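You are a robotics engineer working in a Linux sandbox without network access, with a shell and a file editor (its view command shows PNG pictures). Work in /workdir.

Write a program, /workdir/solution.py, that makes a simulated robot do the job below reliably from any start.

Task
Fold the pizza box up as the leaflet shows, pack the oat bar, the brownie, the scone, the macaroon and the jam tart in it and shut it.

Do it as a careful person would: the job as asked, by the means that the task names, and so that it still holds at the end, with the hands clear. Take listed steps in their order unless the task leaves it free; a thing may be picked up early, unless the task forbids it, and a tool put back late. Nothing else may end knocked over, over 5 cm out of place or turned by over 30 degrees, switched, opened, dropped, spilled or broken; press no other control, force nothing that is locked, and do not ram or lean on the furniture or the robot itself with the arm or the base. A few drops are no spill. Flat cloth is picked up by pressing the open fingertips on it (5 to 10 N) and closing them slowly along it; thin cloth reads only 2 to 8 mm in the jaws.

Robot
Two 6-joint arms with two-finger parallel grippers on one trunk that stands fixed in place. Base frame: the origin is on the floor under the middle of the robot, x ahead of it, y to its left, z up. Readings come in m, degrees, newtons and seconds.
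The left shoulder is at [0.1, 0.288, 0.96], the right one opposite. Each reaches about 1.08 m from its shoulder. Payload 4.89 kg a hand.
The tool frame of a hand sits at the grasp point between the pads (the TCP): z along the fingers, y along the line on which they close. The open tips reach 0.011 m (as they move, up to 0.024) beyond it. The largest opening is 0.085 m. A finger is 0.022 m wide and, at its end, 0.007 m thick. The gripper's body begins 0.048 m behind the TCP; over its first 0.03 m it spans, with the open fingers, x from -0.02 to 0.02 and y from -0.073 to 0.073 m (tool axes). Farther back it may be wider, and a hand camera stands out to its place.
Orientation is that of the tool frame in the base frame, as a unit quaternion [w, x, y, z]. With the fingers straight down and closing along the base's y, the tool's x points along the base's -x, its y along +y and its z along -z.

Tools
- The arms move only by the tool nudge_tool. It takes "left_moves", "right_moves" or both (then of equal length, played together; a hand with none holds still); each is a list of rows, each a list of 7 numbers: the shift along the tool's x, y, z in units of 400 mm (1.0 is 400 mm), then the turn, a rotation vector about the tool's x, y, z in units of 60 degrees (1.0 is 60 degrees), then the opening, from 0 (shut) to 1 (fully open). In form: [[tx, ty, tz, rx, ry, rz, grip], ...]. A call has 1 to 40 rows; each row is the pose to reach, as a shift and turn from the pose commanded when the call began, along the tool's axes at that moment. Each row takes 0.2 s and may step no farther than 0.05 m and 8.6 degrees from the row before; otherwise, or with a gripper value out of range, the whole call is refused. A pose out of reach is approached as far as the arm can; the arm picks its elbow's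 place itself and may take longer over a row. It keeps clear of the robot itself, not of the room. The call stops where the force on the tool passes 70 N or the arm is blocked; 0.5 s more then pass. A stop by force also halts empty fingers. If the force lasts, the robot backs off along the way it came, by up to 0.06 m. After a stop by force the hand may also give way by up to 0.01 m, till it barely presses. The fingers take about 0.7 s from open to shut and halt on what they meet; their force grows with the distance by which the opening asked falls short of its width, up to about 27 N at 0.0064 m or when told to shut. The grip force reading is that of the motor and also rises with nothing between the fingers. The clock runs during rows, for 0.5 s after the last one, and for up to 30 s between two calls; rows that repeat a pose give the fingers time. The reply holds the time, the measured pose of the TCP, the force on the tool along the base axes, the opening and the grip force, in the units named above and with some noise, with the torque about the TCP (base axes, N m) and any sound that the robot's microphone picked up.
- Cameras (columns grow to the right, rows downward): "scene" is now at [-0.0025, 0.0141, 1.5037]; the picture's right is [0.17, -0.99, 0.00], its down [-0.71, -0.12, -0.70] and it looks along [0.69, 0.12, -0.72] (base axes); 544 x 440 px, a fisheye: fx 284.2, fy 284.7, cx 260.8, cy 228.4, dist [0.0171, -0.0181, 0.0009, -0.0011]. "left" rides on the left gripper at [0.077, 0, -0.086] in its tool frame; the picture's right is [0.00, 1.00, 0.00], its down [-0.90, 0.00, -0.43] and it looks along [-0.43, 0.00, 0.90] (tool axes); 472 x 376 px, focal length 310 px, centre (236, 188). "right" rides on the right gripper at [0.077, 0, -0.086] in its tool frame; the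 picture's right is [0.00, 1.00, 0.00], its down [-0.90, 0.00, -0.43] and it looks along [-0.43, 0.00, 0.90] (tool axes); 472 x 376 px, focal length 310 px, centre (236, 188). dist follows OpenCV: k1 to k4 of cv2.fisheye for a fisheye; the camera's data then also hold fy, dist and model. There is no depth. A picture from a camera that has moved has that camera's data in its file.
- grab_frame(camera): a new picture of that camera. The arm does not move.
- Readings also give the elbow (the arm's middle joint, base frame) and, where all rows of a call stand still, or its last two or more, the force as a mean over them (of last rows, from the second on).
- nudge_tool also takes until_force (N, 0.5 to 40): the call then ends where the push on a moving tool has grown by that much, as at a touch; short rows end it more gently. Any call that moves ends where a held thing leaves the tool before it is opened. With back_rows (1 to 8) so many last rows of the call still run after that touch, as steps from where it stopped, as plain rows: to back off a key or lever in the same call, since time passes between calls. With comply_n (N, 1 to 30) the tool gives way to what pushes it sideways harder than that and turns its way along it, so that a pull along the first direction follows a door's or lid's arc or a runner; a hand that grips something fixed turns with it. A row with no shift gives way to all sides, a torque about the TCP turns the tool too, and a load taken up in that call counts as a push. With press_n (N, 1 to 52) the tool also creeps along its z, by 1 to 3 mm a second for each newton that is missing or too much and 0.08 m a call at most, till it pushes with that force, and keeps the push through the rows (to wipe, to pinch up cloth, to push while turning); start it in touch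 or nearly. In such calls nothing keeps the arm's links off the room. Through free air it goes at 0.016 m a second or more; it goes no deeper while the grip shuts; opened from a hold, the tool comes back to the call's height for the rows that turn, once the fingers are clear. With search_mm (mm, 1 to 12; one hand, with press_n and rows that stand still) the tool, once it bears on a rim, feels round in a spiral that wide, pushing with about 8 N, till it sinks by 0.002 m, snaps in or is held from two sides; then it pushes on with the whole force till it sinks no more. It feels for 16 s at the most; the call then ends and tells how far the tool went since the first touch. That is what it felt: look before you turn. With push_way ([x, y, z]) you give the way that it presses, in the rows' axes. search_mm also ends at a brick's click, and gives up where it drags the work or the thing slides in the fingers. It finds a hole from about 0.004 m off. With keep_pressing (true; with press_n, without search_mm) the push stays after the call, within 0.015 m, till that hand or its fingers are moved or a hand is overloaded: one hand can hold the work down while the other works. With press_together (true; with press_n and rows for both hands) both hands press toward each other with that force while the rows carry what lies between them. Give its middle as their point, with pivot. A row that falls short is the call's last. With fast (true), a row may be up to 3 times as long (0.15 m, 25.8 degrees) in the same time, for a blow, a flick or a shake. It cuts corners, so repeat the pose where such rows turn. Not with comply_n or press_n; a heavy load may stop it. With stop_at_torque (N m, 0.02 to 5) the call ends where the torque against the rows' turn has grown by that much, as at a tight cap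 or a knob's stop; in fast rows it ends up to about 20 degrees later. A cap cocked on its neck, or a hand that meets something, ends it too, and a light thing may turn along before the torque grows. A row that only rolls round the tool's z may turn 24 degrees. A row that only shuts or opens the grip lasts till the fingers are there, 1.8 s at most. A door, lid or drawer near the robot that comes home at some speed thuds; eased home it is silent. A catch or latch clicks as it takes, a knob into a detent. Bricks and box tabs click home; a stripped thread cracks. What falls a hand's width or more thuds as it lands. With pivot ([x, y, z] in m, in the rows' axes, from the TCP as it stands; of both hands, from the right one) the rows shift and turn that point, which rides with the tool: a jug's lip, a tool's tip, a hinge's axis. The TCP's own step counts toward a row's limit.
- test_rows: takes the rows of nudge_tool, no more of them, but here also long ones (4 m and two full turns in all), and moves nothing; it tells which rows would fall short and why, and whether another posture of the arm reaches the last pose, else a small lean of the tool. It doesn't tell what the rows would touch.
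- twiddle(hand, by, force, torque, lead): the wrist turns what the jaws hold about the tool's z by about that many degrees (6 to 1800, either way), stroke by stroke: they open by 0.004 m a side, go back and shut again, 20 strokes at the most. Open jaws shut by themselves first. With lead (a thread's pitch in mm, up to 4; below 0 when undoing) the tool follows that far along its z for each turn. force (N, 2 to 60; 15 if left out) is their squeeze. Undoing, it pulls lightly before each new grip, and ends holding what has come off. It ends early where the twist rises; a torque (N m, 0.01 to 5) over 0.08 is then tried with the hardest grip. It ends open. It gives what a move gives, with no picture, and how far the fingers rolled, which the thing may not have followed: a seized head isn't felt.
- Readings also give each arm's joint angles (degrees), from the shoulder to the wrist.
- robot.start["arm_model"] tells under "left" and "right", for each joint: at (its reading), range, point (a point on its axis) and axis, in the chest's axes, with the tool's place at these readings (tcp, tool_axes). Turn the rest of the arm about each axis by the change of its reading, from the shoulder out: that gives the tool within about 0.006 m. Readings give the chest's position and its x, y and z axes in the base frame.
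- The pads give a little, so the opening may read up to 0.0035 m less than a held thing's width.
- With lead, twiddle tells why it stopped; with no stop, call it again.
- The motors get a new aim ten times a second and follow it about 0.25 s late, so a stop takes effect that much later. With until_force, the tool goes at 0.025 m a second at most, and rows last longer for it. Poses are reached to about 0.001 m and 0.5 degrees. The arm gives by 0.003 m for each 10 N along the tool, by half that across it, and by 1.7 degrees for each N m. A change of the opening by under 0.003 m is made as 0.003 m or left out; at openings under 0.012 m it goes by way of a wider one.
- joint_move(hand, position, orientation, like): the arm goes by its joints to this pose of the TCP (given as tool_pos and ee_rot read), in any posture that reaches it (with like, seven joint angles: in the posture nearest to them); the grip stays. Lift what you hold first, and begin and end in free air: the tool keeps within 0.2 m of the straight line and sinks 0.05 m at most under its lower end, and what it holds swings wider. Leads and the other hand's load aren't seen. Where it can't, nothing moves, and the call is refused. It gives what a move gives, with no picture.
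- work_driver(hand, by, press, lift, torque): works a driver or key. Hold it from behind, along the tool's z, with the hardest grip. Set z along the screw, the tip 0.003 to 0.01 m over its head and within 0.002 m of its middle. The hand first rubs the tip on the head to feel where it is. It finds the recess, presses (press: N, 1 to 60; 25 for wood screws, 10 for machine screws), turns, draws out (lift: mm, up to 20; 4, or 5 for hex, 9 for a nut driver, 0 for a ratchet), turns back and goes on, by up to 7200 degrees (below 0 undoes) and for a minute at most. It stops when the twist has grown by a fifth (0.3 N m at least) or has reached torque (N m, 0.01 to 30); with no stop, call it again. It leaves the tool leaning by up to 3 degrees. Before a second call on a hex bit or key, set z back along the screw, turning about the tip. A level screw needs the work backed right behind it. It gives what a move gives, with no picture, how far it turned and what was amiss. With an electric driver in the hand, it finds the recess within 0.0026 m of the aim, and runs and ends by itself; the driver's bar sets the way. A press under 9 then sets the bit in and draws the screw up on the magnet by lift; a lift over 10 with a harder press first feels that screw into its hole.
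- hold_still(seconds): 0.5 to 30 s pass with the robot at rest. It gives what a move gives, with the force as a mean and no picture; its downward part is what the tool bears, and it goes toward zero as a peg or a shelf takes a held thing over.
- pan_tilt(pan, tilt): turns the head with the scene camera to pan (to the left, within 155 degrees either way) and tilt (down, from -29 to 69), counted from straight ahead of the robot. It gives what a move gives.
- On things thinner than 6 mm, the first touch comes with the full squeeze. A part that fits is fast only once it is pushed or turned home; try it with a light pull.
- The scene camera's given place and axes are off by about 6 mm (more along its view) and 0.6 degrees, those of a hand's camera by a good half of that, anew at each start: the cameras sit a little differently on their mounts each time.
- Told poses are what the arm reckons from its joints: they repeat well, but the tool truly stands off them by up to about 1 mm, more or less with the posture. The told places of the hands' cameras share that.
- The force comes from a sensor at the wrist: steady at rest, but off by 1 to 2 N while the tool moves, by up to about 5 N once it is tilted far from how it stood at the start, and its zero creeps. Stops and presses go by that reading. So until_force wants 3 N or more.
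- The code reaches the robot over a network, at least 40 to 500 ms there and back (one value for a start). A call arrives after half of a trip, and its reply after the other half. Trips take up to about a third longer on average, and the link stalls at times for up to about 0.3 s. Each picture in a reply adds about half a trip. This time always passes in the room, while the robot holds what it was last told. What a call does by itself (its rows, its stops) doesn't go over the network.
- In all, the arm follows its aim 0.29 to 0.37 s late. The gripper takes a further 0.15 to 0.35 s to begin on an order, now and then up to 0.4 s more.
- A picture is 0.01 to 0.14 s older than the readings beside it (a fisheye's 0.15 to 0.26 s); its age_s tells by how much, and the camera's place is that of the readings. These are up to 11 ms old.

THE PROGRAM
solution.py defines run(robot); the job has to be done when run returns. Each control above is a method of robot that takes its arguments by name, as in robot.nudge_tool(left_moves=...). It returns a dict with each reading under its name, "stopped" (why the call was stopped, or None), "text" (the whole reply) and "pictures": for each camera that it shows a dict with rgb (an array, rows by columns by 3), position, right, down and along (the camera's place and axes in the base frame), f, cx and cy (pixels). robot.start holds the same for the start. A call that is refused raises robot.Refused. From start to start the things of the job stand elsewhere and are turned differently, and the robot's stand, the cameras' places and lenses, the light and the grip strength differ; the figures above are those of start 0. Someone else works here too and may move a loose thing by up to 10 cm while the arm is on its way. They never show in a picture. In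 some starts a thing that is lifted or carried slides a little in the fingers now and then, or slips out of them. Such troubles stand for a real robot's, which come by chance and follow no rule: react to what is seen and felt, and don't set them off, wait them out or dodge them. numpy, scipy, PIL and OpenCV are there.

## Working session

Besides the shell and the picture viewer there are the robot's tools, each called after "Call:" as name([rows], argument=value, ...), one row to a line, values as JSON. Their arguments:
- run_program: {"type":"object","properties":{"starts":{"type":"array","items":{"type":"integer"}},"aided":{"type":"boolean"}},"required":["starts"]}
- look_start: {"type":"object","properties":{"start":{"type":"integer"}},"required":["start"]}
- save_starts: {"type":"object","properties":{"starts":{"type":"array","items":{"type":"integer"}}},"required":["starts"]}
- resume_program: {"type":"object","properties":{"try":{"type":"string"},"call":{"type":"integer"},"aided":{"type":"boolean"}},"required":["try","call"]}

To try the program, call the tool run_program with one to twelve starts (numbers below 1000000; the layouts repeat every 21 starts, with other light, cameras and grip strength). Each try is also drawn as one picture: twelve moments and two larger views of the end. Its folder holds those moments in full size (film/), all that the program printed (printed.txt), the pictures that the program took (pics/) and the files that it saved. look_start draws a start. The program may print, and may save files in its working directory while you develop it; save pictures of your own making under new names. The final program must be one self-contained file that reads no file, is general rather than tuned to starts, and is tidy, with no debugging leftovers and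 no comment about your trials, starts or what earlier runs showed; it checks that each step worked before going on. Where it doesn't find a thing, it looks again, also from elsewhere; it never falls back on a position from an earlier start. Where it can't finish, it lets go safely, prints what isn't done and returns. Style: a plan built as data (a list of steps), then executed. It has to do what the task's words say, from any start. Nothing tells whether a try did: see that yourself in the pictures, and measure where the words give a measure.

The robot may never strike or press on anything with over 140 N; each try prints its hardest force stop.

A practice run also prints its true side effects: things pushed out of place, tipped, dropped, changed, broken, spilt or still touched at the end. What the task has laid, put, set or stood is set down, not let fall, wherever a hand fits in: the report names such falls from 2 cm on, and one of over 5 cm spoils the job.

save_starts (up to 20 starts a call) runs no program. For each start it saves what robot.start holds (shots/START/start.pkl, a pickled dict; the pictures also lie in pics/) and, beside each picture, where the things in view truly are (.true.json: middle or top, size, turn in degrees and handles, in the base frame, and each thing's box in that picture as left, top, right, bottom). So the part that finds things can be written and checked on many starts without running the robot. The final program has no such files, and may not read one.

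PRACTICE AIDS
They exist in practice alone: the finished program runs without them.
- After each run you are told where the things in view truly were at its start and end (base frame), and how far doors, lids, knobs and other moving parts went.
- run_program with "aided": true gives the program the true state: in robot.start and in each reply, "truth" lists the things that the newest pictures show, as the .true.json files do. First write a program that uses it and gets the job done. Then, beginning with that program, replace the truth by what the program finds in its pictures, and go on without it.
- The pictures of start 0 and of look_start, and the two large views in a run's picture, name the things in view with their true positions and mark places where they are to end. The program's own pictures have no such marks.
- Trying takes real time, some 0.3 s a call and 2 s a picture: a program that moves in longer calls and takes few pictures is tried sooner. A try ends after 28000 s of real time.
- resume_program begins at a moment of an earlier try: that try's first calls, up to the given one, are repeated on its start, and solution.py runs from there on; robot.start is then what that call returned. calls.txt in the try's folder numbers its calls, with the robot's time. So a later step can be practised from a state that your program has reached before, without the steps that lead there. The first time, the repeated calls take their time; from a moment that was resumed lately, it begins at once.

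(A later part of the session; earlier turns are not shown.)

View /workdir/view/a.png

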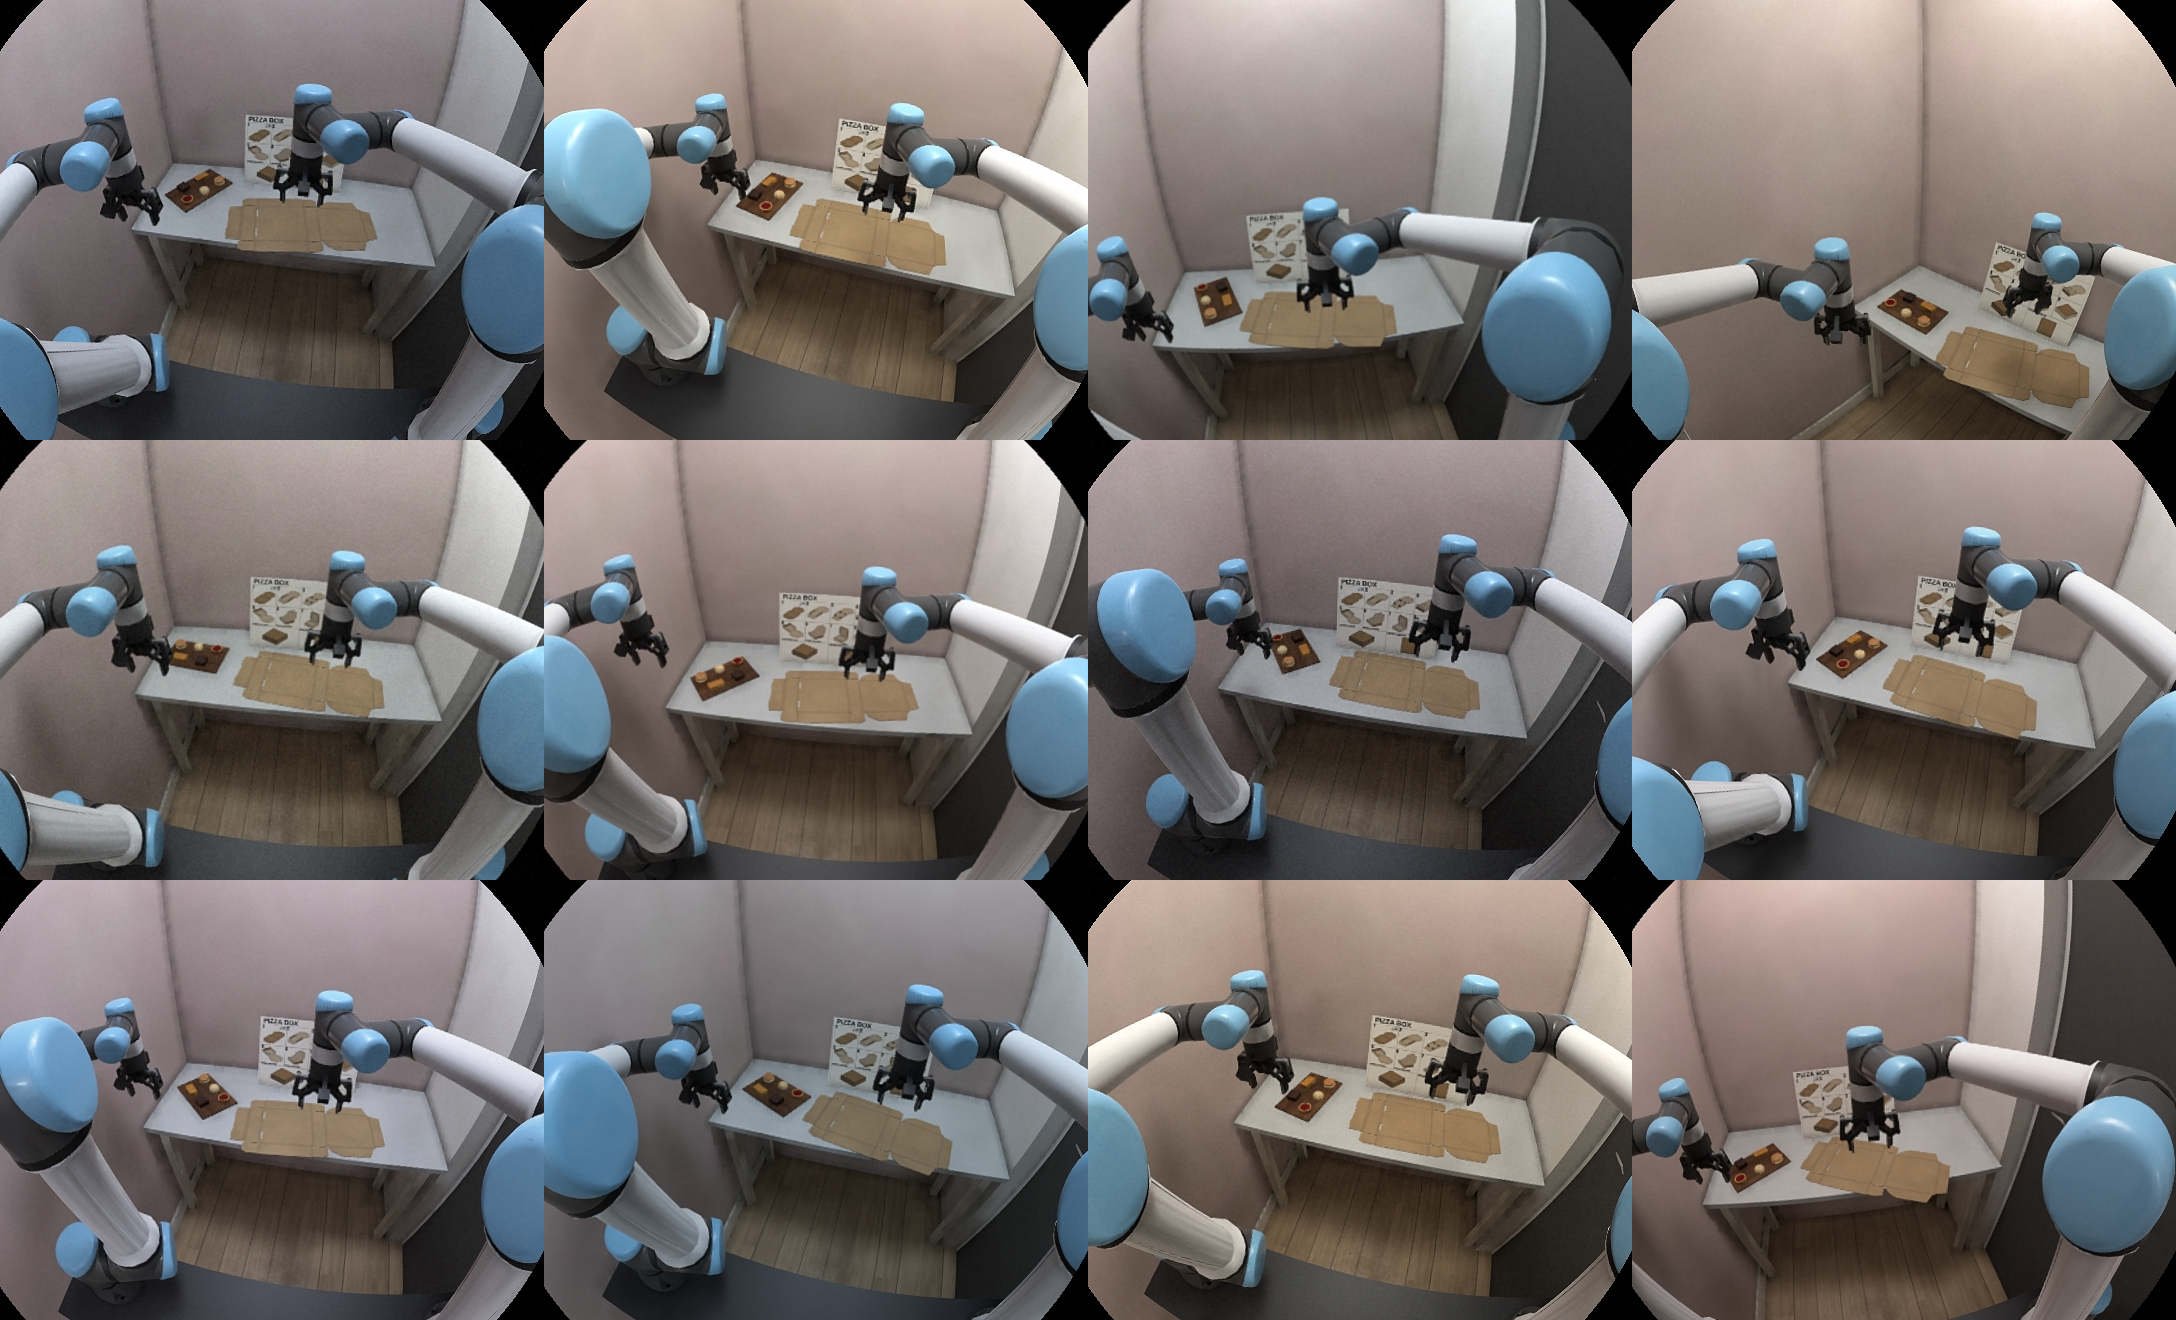

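View /workdir/view/b.png

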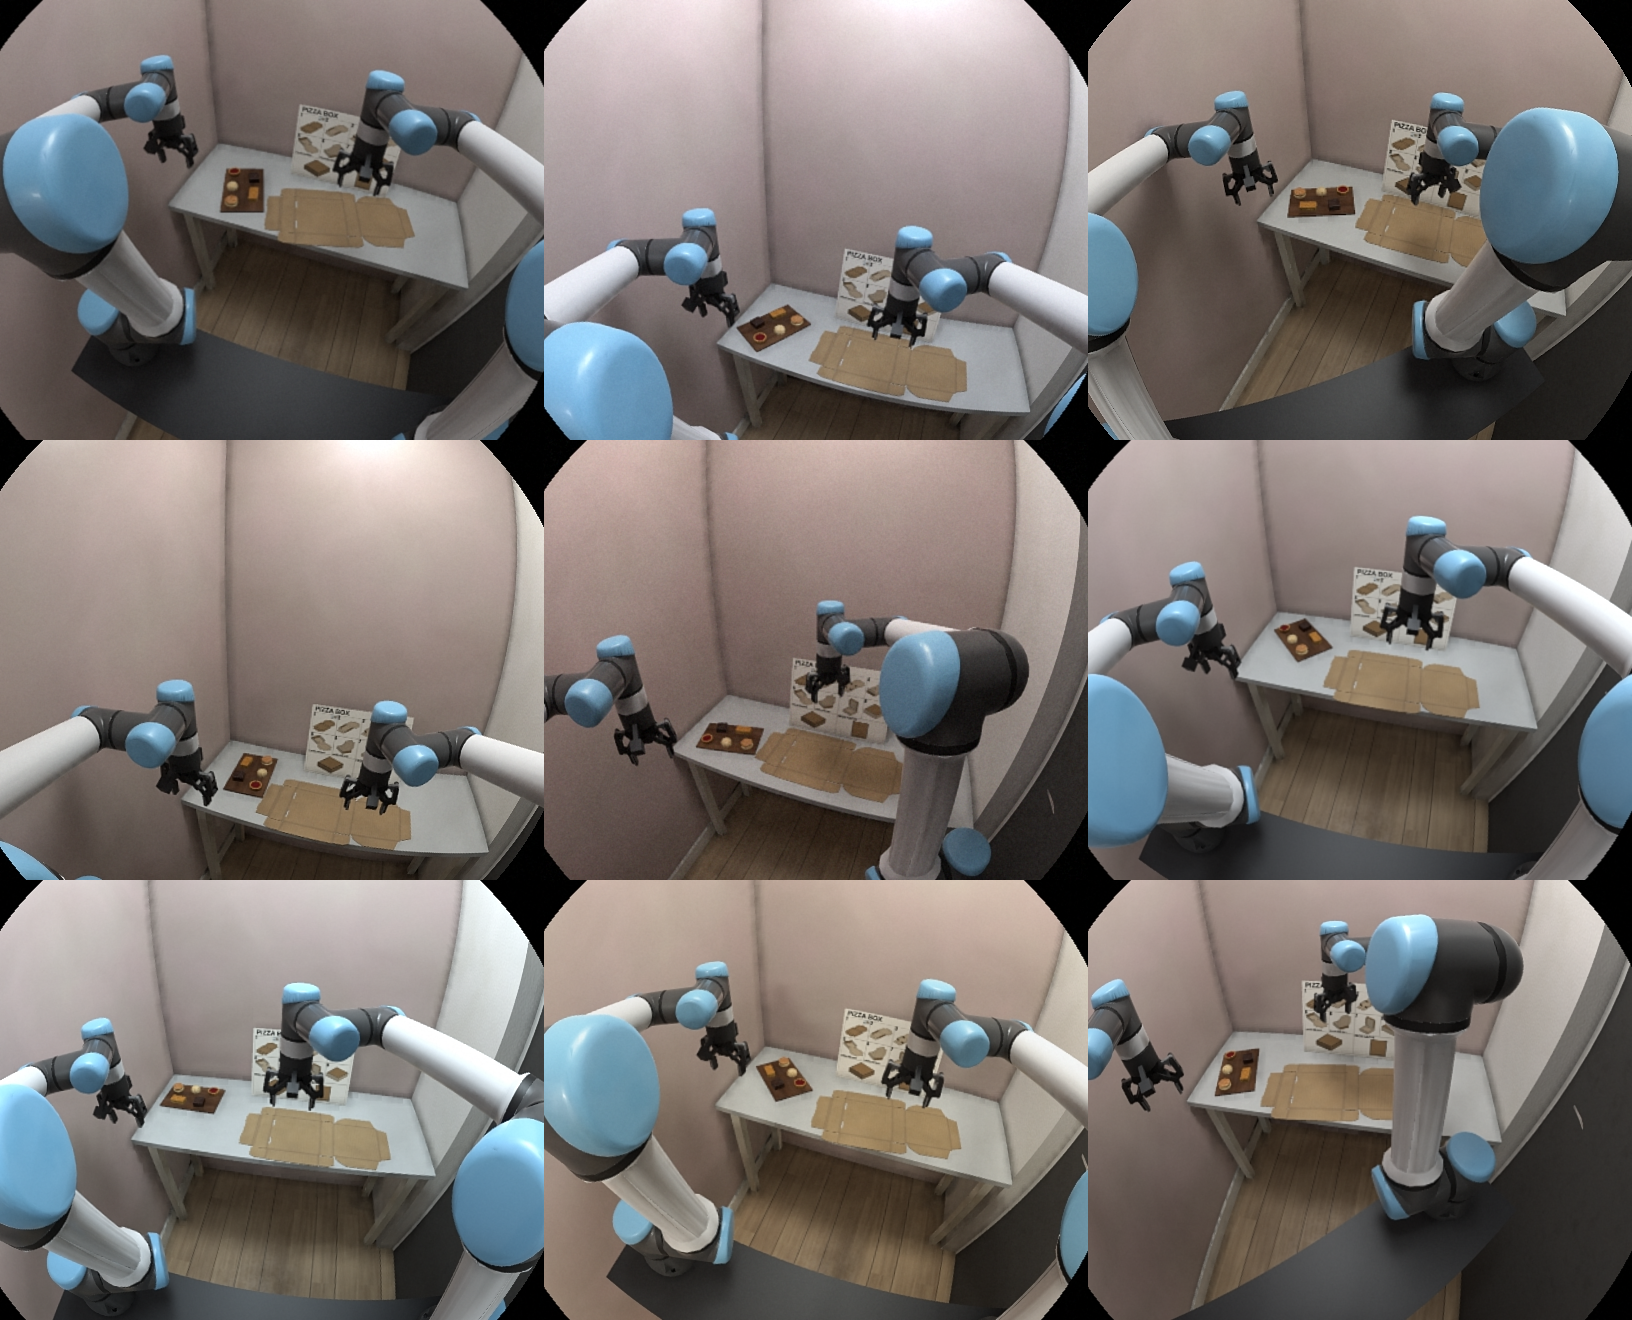

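```bash
cd /workdir; cat > tools/base.py <<'E'
import numpy as np, math, json, pickle
from scipy.spatial.transform import Rotation as Rot, Slerp
def q2R(q): return Rot.from_quat([q[1],q[2],q[3],q[0]]).as_matrix()
def R2q(R):
    q=Rot.from_matrix(R).as_quat(); return [float(q[3]),float(q[0]),float(q[1]),float(q[2])]
def rot(axis,deg):
    a=np.array(axis,float); return Rot.from_rotvec(a/np.linalg.norm(a)*math.radians(deg)).as_matrix()
DOWN=np.diag([-1.,1,-1])
class Bot:
    def __init__(s,robot):
        s.r=robot; s.last=robot.start; s.cmd={}; s.grip={}
        for h in('left','right'):
            s.sync(h); s.grip[h]=min(1,s.last[h+'_gripper_width']/0.085)
    def sync(s,h): s.cmd[h]=(np.array(s.last[h+'_tool_pos']),q2R(s.last[h+'_ee_rot']))
    def go(s,h,p,R=None,g=None,step=0.04,astep=8,**kw):
        p0,R0=s.cmd[h]; R=R0 if R is None else R; p=np.array(p,float); g=s.grip[h] if g is None else g
        rv=Rot.from_matrix(R0.T@R).as_rotvec()
        n=max(1,math.ceil(np.linalg.norm(p-p0)/step),math.ceil(np.degrees(np.linalg.norm(rv))/astep))
        rows=[list(R0.T@(p-p0)*k/n/0.4)+list(np.degrees(rv)*k/n/60)+[g] for k in range(1,n+1)]
        s.last=s.r.nudge_tool(**{h+'_moves':[[float(v) for v in r] for r in rows]},**kw)
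        s.cmd[h]=(p,R); s.grip[h]=g
        if s.last['stopped']: s.sync(h)
        return s.last
E
cat tools/base.py > solution.py; cat >> solution.py <<'E'
def run(robot):
    b=Bot(robot)
    for t in robot.start.get('truth',[]): print(t)
    r=b.go('right',[0.78,-0.02,1.0],rot([0,1,0],-50)@DOWN)
    print(r['text']); print(r.keys(), r['pictures'].keys())
    r=robot.grab_frame(camera='right'); print(r['text'])
    for t in r.get('truth',[]): print(t)
    for y,z in((0.09,0.97),(-0.1,0.97),(-0.1,0.86),(0.09,0.86)):
        r=b.go('right',[0.90,y,z],rot([0,1,0],-55)@DOWN); print(r['text'])
        r=robot.grab_frame(camera='right')
    b.go('right',[0.75,0.0,1.0],DOWN)
    for y,z in((-0.03,1.15),(0.14,0.92),(-0.03,0.92),(-0.2,0.92)):
        r=b.go('right',[0.72,y,z],rot([0,1,0],25)@DOWN); print(r['text'])
        r=robot.grab_frame(camera='right')
        print(json.dumps(r.get('truth')))
E
```

```text
(no output)
```

Call:
run_program(starts=[10], aided=true)

```text
start 10: the program ran to its end; ended at 24 s after 19 calls; force stops 0; side effects: none; picture: runs/004_start10/film.png
truly, at the start (base frame, m): pizza box middle [0.763, 0.003, 0.741], turned -180.0 degrees; oat bar middle [0.866, 0.435, 0.76], turned -18.0 degrees; pizza box inside top [0.763, 0.001, 0.743], turned -180.0 degrees; brownie middle [0.769, 0.458, 0.762], turned -98.0 degrees; scone middle [0.883, 0.345, 0.763], turned -84.0 degrees; macaroon middle [0.797, 0.363, 0.763], turned 166.0 degrees; jam tart middle [0.712, 0.386, 0.76], turned 166.0 degrees; pizza box right back ear middle [0.648, -0.119, 0.741], turned to 0.0 degrees (shut 90.0, open 0.0); pizza box right side middle [0.647, 0.002, 0.741], turned to 0.0 degrees (shut 90.0, open 0.0); pizza box right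 lid wing middle [0.658, -0.24, 0.741], turned to 0.0 degrees (shut 90.0, open 0.0); pizza box back wall middle [0.764, -0.119, 0.741], turned to -0.0 degrees (shut 90.0, open 0.0); pizza box right front ear middle [0.646, 0.124, 0.741], turned to -0.0 degrees (shut 90.0, open 0.0); pizza box lid middle [0.765, -0.236, 0.741], turned to 0.0 degrees (shut 90.0, open 0.0); pizza box front wall middle [0.763, 0.124, 0.741], turned to -0.0 degrees (shut 90.0, open 0.0); serving board middle [0.807, 0.406, 0.745], turned -104.0 degrees
truly, at the end (base frame, m): pizza box middle [0.763, 0.003, 0.741], turned -180.0 degrees; oat bar middle [0.866, 0.435, 0.76], turned -18.0 degrees; pizza box inside top [0.763, 0.001, 0.743], turned -180.0 degrees; brownie middle [0.769, 0.458, 0.762], turned -98.0 degrees; scone middle [0.883, 0.345, 0.763], turned -84.0 degrees; macaroon middle [0.797, 0.363, 0.763], turned 166.0 degrees; jam tart middle [0.712, 0.386, 0.76], turned 166.0 degrees; pizza box lid flap middle [0.766, -0.348, 0.741], turned to 0.0 degrees (shut 90.0, open 0.0); pizza box lid middle [0.765, -0.236, 0.741], turned to 0.0 degrees (shut 90.0, open 0.0); pizza box right lid wing middle [0.658, -0.24, 0.741], turned to 0.0 degrees (shut 90.0, open 0.0); pizza box left lid wing middle [0.872, -0.238, 0.741], turned to 0.0 degrees (shut 90.0, open 0.0); pizza box back wall middle [0.764, -0.119, 0.741], turned to -0.0 degrees (shut 90.0, open 0.0); pizza box right back ear middle [0.648, -0.119, 0.741], turned to 0.0 degrees (shut 90.0, open 0.0); pizza box left back ear middle [0.881, -0.118, 0.741], turned to 0.0 degrees (shut 90.0, open 0.0); pizza box right front ear middle [0.646, 0.124, 0.741], turned to -0.0 degrees (shut 90.0, open 0.0); leaflet middle [0.983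, -0.011, 0.888], turned -92.0 degrees
truly, parts that move: pizza box right back ear turns from 90 (shut) to 0 (open) degrees: 0 at the start, 0 to 0 on the way, 0 at the end; pizza box right side turns from 90 (shut) to 0 (open) degrees: 0 at the start, 0 to 0 on the way, 0 at the end; pizza box right lid wing turns from 90 (shut) to 0 (open) degrees: 0 at the start, 0 to 0 on the way, 0 at the end; pizza box back wall turns from 90 (shut) to 0 (open) degrees: -0 at the start, -0 to -0 on the way, -0 at the end; pizza box right front ear turns from 90 (shut) to 0 (open) degrees: -0 at the start, -0 to -0 on the way, -0 at the end; pizza box lid turns from 90 (shut) to 0 (open) degrees: 0 at the start, 0 to 0 on the way, 0 at the end; pizza box front wall turns from 90 (shut) to 0 (open) degrees: -0 at the start, -0 to -0 on the way, -0 at the end; pizza box left side turns from 90 (shut) to 0 (open) degrees: 0 at the start, 0 to 0 on the way, 0 at the end
.77]}, {"name": "pizza box inside", "top": [0.763, 0.001, 0.743], "size": [0.156, 0.156], "yaw": -180.0}, {"name": "brownie", "centre": [0.769, 0.458, 0.762], "size": [0.046, 0.046, 0.024], "yaw": -98.0, "tilt": 0, "foot_top_z": [0.75, 0.774]}, {"name": "scone", "centre": [0.883, 0.345, 0.763], "size": [0.05, 0.051, 0.025], "yaw": -84.0, "tilt": 0, "foot_top_z": [0.75, 0.775]}, {"name": "macaroon", "centre": [0.797, 0.363, 0.763], "size": [0.044, 0.044, 0.026], "yaw": 166.0, "tilt": 0, "foot_top_z": [0.75, 0.776]}, {"name": "jam tart", "centre": [0.712, 0.386, 0.76], "size": [0.049, 0.049, 0.02], "yaw": 166.0, "tilt": 0, "foot_top_z": [0.75, 0.769]}, {"name": "pizza box lid flap", "centre": [0.766, -0.348, 0.741], "handles": [[0.766, -0.361, 0.741]], "moves": "turns", "axis": [-1.0, -0.01, 0.0], "pivot": [0.766, -0.327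, 0.741], "now": 0.0, "shut_open": [90.0, 0.0]}, {"name": "pizza box lid", "centre": [0.765, -0.236, 0.741], "moves": "turns", "axis": [-1.0, -0.01, 0.0], "pivot": [0.764, -0.144, 0.741], "now": 0.0, "shut_open": [90.0, 0.0]}, {"name": "pizza box right lid wing", "centre": [0.658, -0.24, 0.741], "handles": [[0.644, -0.251, 0.741]], "moves": "turns", "axis": [-0.01, 1.0, 0.0], "pivot": [0.678, -0.236, 0.741], "now": 0.0, "shut_open": [90.0, 0.0]}, {"name": "pizza box left lid wing", "centre": [0.872, -0.238, 0.741], "handles": [[0.886, -0.25, 0.741]], "moves": "turns", "axis": [0.01, -1.0, 0.0], "pivot": [0.852, -0.235, 0.741], "now": 0.0, "shut_open": [90.0, 0.0]}, {"name": "pizza box back wall", "centre": [0.764, -0.119, 0.741], "moves": "turns", "axis": [-1.0, -0.01, 0.0], "pivot": [0.764, -0.094, 0.741], "now": -0.0, "shut_open": [90.0, 0.0]}, {"name": "pizza box right back ear", "centre": [0.648, -0.119, 0.741], "handles": [[0.652, -0.141, 0.741]], "moves": "turns", "axis": [-1.0, -0.01, 0.0], "pivot": [0.647, -0.091, 0.741], "now": 0.0, "shut_open": [90.0, 0.0]}, {"name": "pizza box left back ear", "centre": [0.881, -0.118, 0.741], "handles": [[0.871, -0.139, 0.741]], "moves": "turns", "axis": [-1.0, -0.01, 0.0], "pivot": [0.881, -0.09, 0.741], "now": 0.0, "shut_open": [90.0, 0.0]}, {"name": "pizza box right front ear", "centre": [0.646, 0.124, 0.741], "handles": [[0.65, 0.147, 0.741]], "moves": "turns", "axis": [1.0, 0.01, 0.0], "pivot": [0.646, 0.095, 0.741], "now": -0.0, "shut_open": [90.0, 0.0]}, {"name": "leaflet", "centre": [0.983, -0.011, 0.888], "size": [0.42, 0.115, 0.296], "yaw": -92.0, "tilt": 0, "foot_top_z": [0.74, 1.036]}]
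```

```bash
cd /workdir/runs/004_start10; ls . pics film; cat calls.txt; grep -v '^\[{\|^{' printed.txt | head -120
```

```text
.:
calls.txt
film
film.png
pics
printed.txt
solution.py

film:
00_0s.png
01_0s.png
02_5s.png
03_5s.png
04_10s.png
05_10s.png
06_16s.png
07_16s.png
08_22s.png
09_22s.png
10_24s.png
11_24s.png

pics:
000_left.json
000_left.png
000_right.json
000_right.png
000_scene.json
000_scene.png
002_right.json
002_right.png
005_right.json
005_right.png
007_right.json
007_right.png
010_right.json
010_right.png
012_right.json
012_right.png
016_right.json
016_right.png
018_right.json
018_right.png
021_right.json
021_right.png
023_right.json
023_right.png
1 2.3 s nudge_tool
2 2.4 s grab_frame
3 5.1 s nudge_tool
4 5.3 s grab_frame
5 8.0 s nudge_tool
6 8.1 s grab_frame
7 10.4 s nudge_tool
8 10.6 s grab_frame
9 12.4 s nudge_tool
10 12.6 s grab_frame
11 15.7 s nudge_tool
12 17.3 s nudge_tool
13 17.5 s grab_frame
14 18.7 s nudge_tool
15 18.9 s grab_frame
16 21.6 s nudge_tool
17 21.8 s grab_frame
18 23.6 s nudge_tool
19 23.8 s grab_frame
t: 2.3
left_tool_pos: [0.486, 0.3671, 1.0522]
left_ee_rot: [0.0, 0.0, 1.0, 0.0]
left_force: [0.0, -0.2, -0.6]
left_moment: [0.02, -0.01, 0.01]
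left_gripper_width: 0.0853
left_finger_force: 0.0
left_joint angles: [-11.1, -10.2, 0.0, 112.6, 102.4, 90.0, -11.2]
left_elbow: [-0.012, 0.399, 1.3779]
right_tool_pos: [0.7797, -0.0196, 0.9993]
right_ee_rot: [0.42, 0.0, 0.907, -0.002]
right_force: [-1.1, -1.4, 0.9]
right_moment: [0.13, 0.02, 0.12]
right_gripper_width: 0.0853
right_finger_force: 0.0
right_joint angles: [25.3, 37.4, 0.0, 85.7, 170.0, 109.2, 16.9]
right_elbow: [0.2911, -0.3031, 1.2969]
right joints allow a turn about the tool's z of: [150.0, -190.0]
chest position: [0.0002, 0.0, 0.96]
chest axes: [[1.0, 0.0001, -0.0002], [-0.0001, 1.0, 0.0], [0.0002, 0.0, 1.0]]
head pan, tilt: [15.4, 44.0]
dict_keys(['stopped', 'text', 't', 'left_tool_pos', 'left_ee_rot', 'left_force', 'left_moment', 'left_gripper_width', 'left_finger_force', 'left_joint angles', 'left_elbow', 'right_tool_pos', 'right_ee_rot', 'right_force', 'right_moment', 'right_gripper_width', 'right_finger_force', 'right_joint angles', 'right_elbow', "right joints allow a turn about the tool's z of", 'chest position', 'chest axes', 'head pan, tilt', 'truth', 'pictures']) dict_keys([])
taken
t: 5.1
left_tool_pos: [0.4859, 0.3668, 1.0523]
left_ee_rot: [0.0, 0.001, 1.0, 0.0]
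left_force: [0.3, 0.0, -0.2]
left_moment: [0.01, 0.05, 0.0]
left_gripper_width: 0.0853
left_finger_force: 0.1
left_joint angles: [-11.1, -10.2, 0.0, 112.5, 102.4, 90.0, -11.1]
left_elbow: [-0.012, 0.399, 1.3779]
right_tool_pos: [0.8994, 0.0906, 0.9712]
right_ee_rot: [0.461, -0.001, 0.887, 0.002]
right_force: [-1.1, -1.4, 0.9]
right_moment: [0.12, 0.03, 0.15]
right_gripper_width: 0.0853
right_finger_force: 0.1
right_joint angles: [29.0, 61.9, 0.0, 47.1, 160.3, 113.2, 17.7]
right_elbow: [0.3841, -0.232, 1.16]
right joints allow a turn about the tool's z of: [150.0, -190.0]
chest position: [-0.0, 0.0, 0.96]
chest axes: [[1.0, 0.0, 0.0], [0.0, 1.0, 0.0], [0.0, 0.0, 1.0]]
head pan, tilt: [15.4, 44.0]
t: 8.0
left_tool_pos: [0.4859, 0.3668, 1.0523]
left_ee_rot: [0.0, 0.001, 1.0, 0.0]
left_force: [0.0, 0.4, -0.3]
left_moment: [-0.06, -0.01, 0.01]
left_gripper_width: 0.0853
left_finger_force: 0.1
left_joint angles: [-11.1, -10.2, 0.0, 112.5, 102.4, 90.0, -11.1]
left_elbow: [-0.012, 0.399, 1.3779]
right_tool_pos: [0.9001, -0.0988, 0.9705]
right_ee_rot: [0.461, -0.001, 0.887, 0.003]
right_force: [-0.8, -0.9, 1.3]
right_moment: [0.1, 0.1, 0.09]
right_gripper_width: 0.0853
right_finger_force: 0.0
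right_joint angles: [15.7, 48.3, 0.0, 74.7, 177.0, 102.5, 9.2]
right_elbow: [0.364, -0.327, 1.243]
right joints allow a turn about the tool's z of: [160.0, -180.0]
chest position: [-0.0, 0.0, 0.96]
chest axes: [[1.0, 0.0, 0.0], [0.0, 1.0, 0.0], [0.0, 0.0, 1.0]]
head pan, tilt: [15.4, 44.0]
t: 10.4
left_tool_pos: [0.4859, 0.3667, 1.0523]
left_ee_rot: [0.0, 0.001, 1.0, 0.0]
left_force: [0.0, 0.1, -0.7]
left_moment: [-0.02, -0.01, 0.01]
left_gripper_width: 0.0853
left_finger_force: 0.0
left_joint angles: [-11.1, -10.1, 0.0, 112.5, 102.4, 90.0, -11.1]
left_elbow: [-0.012, 0.399, 1.3779]
right_tool_pos: [0.9004, -0.0995, 0.8599]
right_ee_rot: [0.461, -0.001, 0.887, 0.003]
right_force: [-0.6, -0.7, 0.7]
right_moment: [0.09, 0.05, 0.07]
right_gripper_width: 0.0853
right_finger_force: 0.1
right_joint angles: [15.7, 57.8, 0.0, 75.3, 187.1, 102.5, 9.2]
right_elbow: [0.404, -0.3159, 1.1859]
right joints allow a turn about the tool's z of: [160.0, -180.0]
chest position: [-0.0, 0.0, 0.96]
chest axes: [[1.0, 0.0, 0.0], [0.0, 1.0, 0.0], [0.0, 0.0, 1.0]]
head pan, tilt: [15.4, 44.0]
t: 12.4
left_tool_pos: [0.4858, 0.3668, 1.0524]
left_ee_rot: [0.0, 0.001, 1.0, 0.0]
left_force: [0.2, 0.3, -0.5]
left_moment: [-0.04, 0.02, 0.01]
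left_gripper_width: 0.0853
left_finger_force: 0.1
left_joint angles: [-11.1, -10.2, 0.0, 112.5, 102.4, 90.0, -11.1]
left_elbow: [-0.012, 0.399, 1.3779]
right_tool_pos: [0.8997, 0.0909, 0.8601]
right_ee_rot: [0.46, 0.0, 0.888, 0.001]
right_force: [-0.7, -1.8, 0.3]
right_moment: [0.15, -0.03, 0.19]
right_gripper_width: 0.0853
right_finger_force: 0.0
right_joint angles: [29.1, 70.1, 0.0, 47.7, 168.9, 113.3, 17.8]
right_elbow: [0.4061, -0.2202, 1.104]
right joints allow a turn about the tool's z of: [150.0, -190.0]
chest position: [-0.0, 0.0, 0.96]
chest axes: [[1.0, 0.0001, 0.0], [-0.0001, 1.0, 0.0], [0.0, 0.0, 1.0]]
head pan, tilt: [15.4, 44.0]
t: 17.3
left_tool_pos: [0.4858, 0.3673, 1.0523]
left_ee_rot: [0.0, 0.0, 1.0, 0.0]
left_force: [0.0, 0.1, -0.6]
left_moment: [0.0, -0.01, 0.01]
left_gripper_width: 0.0853
left_finger_force: 0.1
left_joint angles: [-11.1, -10.2, 0.0, 112.6, 102.4, 90.0, -11.2]
left_elbow: [-0.012, 0.399, 1.3779]
right_tool_pos: [0.7339, -0.016, 1.0798]
right_ee_rot: [-0.114, -0.002, 0.993, 0.001]
right_force: [0.5, 0.0, -0.5]
right_moment: [0.01, 0.07, 0.01]
```

View /workdir/runs/004_start10/film.png

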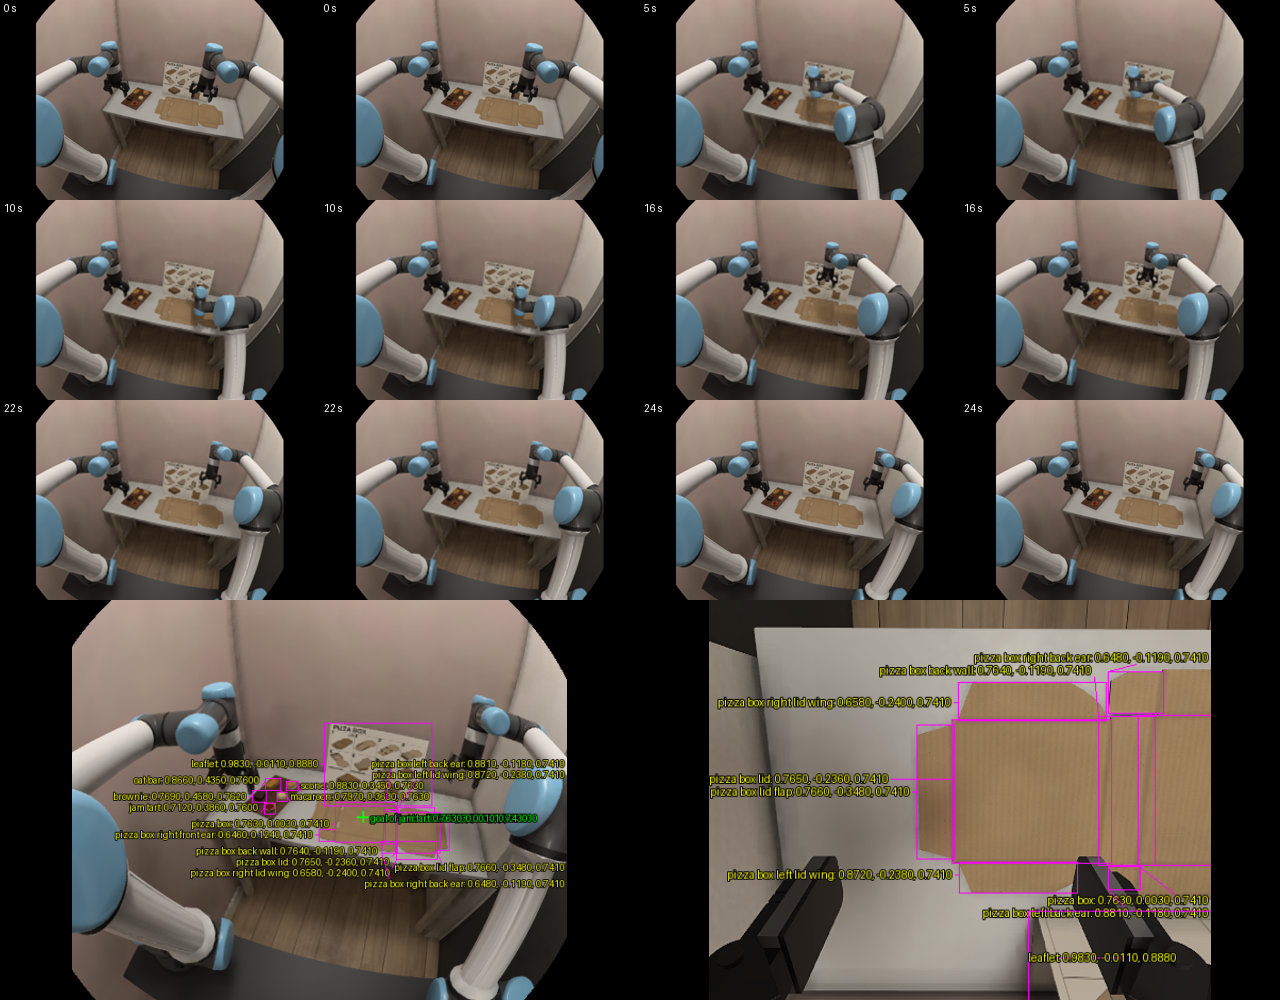

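```bash
cd /workdir; cat > tools/mont.py <<'E'
import sys
from PIL import Image, ImageDraw
def mont(files,out,cols=3,scale=1.0,flip=False):
    ims=[]
    for f in files:
        im=Image.open(f).convert('RGB')
        if flip and 'scene' not in f and 'film' not in f: im=im.rotate(180)
        im=im.resize((int(im.width*scale),int(im.height*scale)),Image.LANCZOS)
        ImageDraw.Draw(im).text((3,3),f.split('/')[-1][:-4],fill=(255,255,0))
        ims.append(im)
    w=max(i.width for i in ims);h=max(i.height for i in ims)
    W=Image.new('RGB',(w*cols,h*((len(ims)+cols-1)//cols)))
    for k,im in enumerate(ims): W.paste(im,(w*(k%cols),h*(k//cols)))
    W.save(out)
if __name__=='__main__':
    mont(sys.argv[5:],sys.argv[1],int(sys.argv[2]),float(sys.argv[3]),sys.argv[4]=='1')
E
P=runs/004_start10/pics; python3 tools/mont.py view/a.png 2 2 1 $P/005_right.png $P/007_right.png $P/012_right.png $P/010_right.png;  python3 tools/mont.py view/b.png 2 2 1 $P/002_right.png $P/018_right.png $P/021_right.png $P/023_right.png; grep -v '^\[{\|^{' runs/004_start10/printed.txt | sed -n 108,135p
```

```text
t: 17.3
left_tool_pos: [0.4858, 0.3673, 1.0523]
left_ee_rot: [0.0, 0.0, 1.0, 0.0]
left_force: [0.0, 0.1, -0.6]
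left_moment: [0.0, -0.01, 0.01]
left_gripper_width: 0.0853
left_finger_force: 0.1
left_joint angles: [-11.1, -10.2, 0.0, 112.6, 102.4, 90.0, -11.2]
left_elbow: [-0.012, 0.399, 1.3779]
right_tool_pos: [0.7339, -0.016, 1.0798]
right_ee_rot: [-0.114, -0.002, 0.993, 0.001]
right_force: [0.5, 0.0, -0.5]
right_moment: [0.01, 0.07, 0.01]
right_gripper_width: 0.0853
right_finger_force: 0.2
right_joint angles: [19.7, 61.1, 0.0, 3.0, 51.7, 85.5, 19.0]
right_elbow: [0.4081, -0.2881, 1.165]
right hand out of reach, approached as far as the arm can: row 3 (row 3: joint 3 at its end (1 is at the shoulder); short by 0.033 m and 5.0 degrees)
right joints allow a turn about the tool's z of: [150.0, -190.0]
chest position: [-0.0, 0.0001, 0.96]
chest axes: [[1.0, 0.0, 0.0], [0.0, 1.0, -0.0001], [0.0, 0.0001, 1.0]]
head pan, tilt: [15.4, 44.0]
t: 18.7
left_tool_pos: [0.4859, 0.3669, 1.0522]
left_ee_rot: [0.0, 0.001, 1.0, 0.0]
left_force: [0.5, 0.1, -0.5]
left_moment: [-0.01, 0.07, 0.01]
left_gripper_width: 0.0853
```

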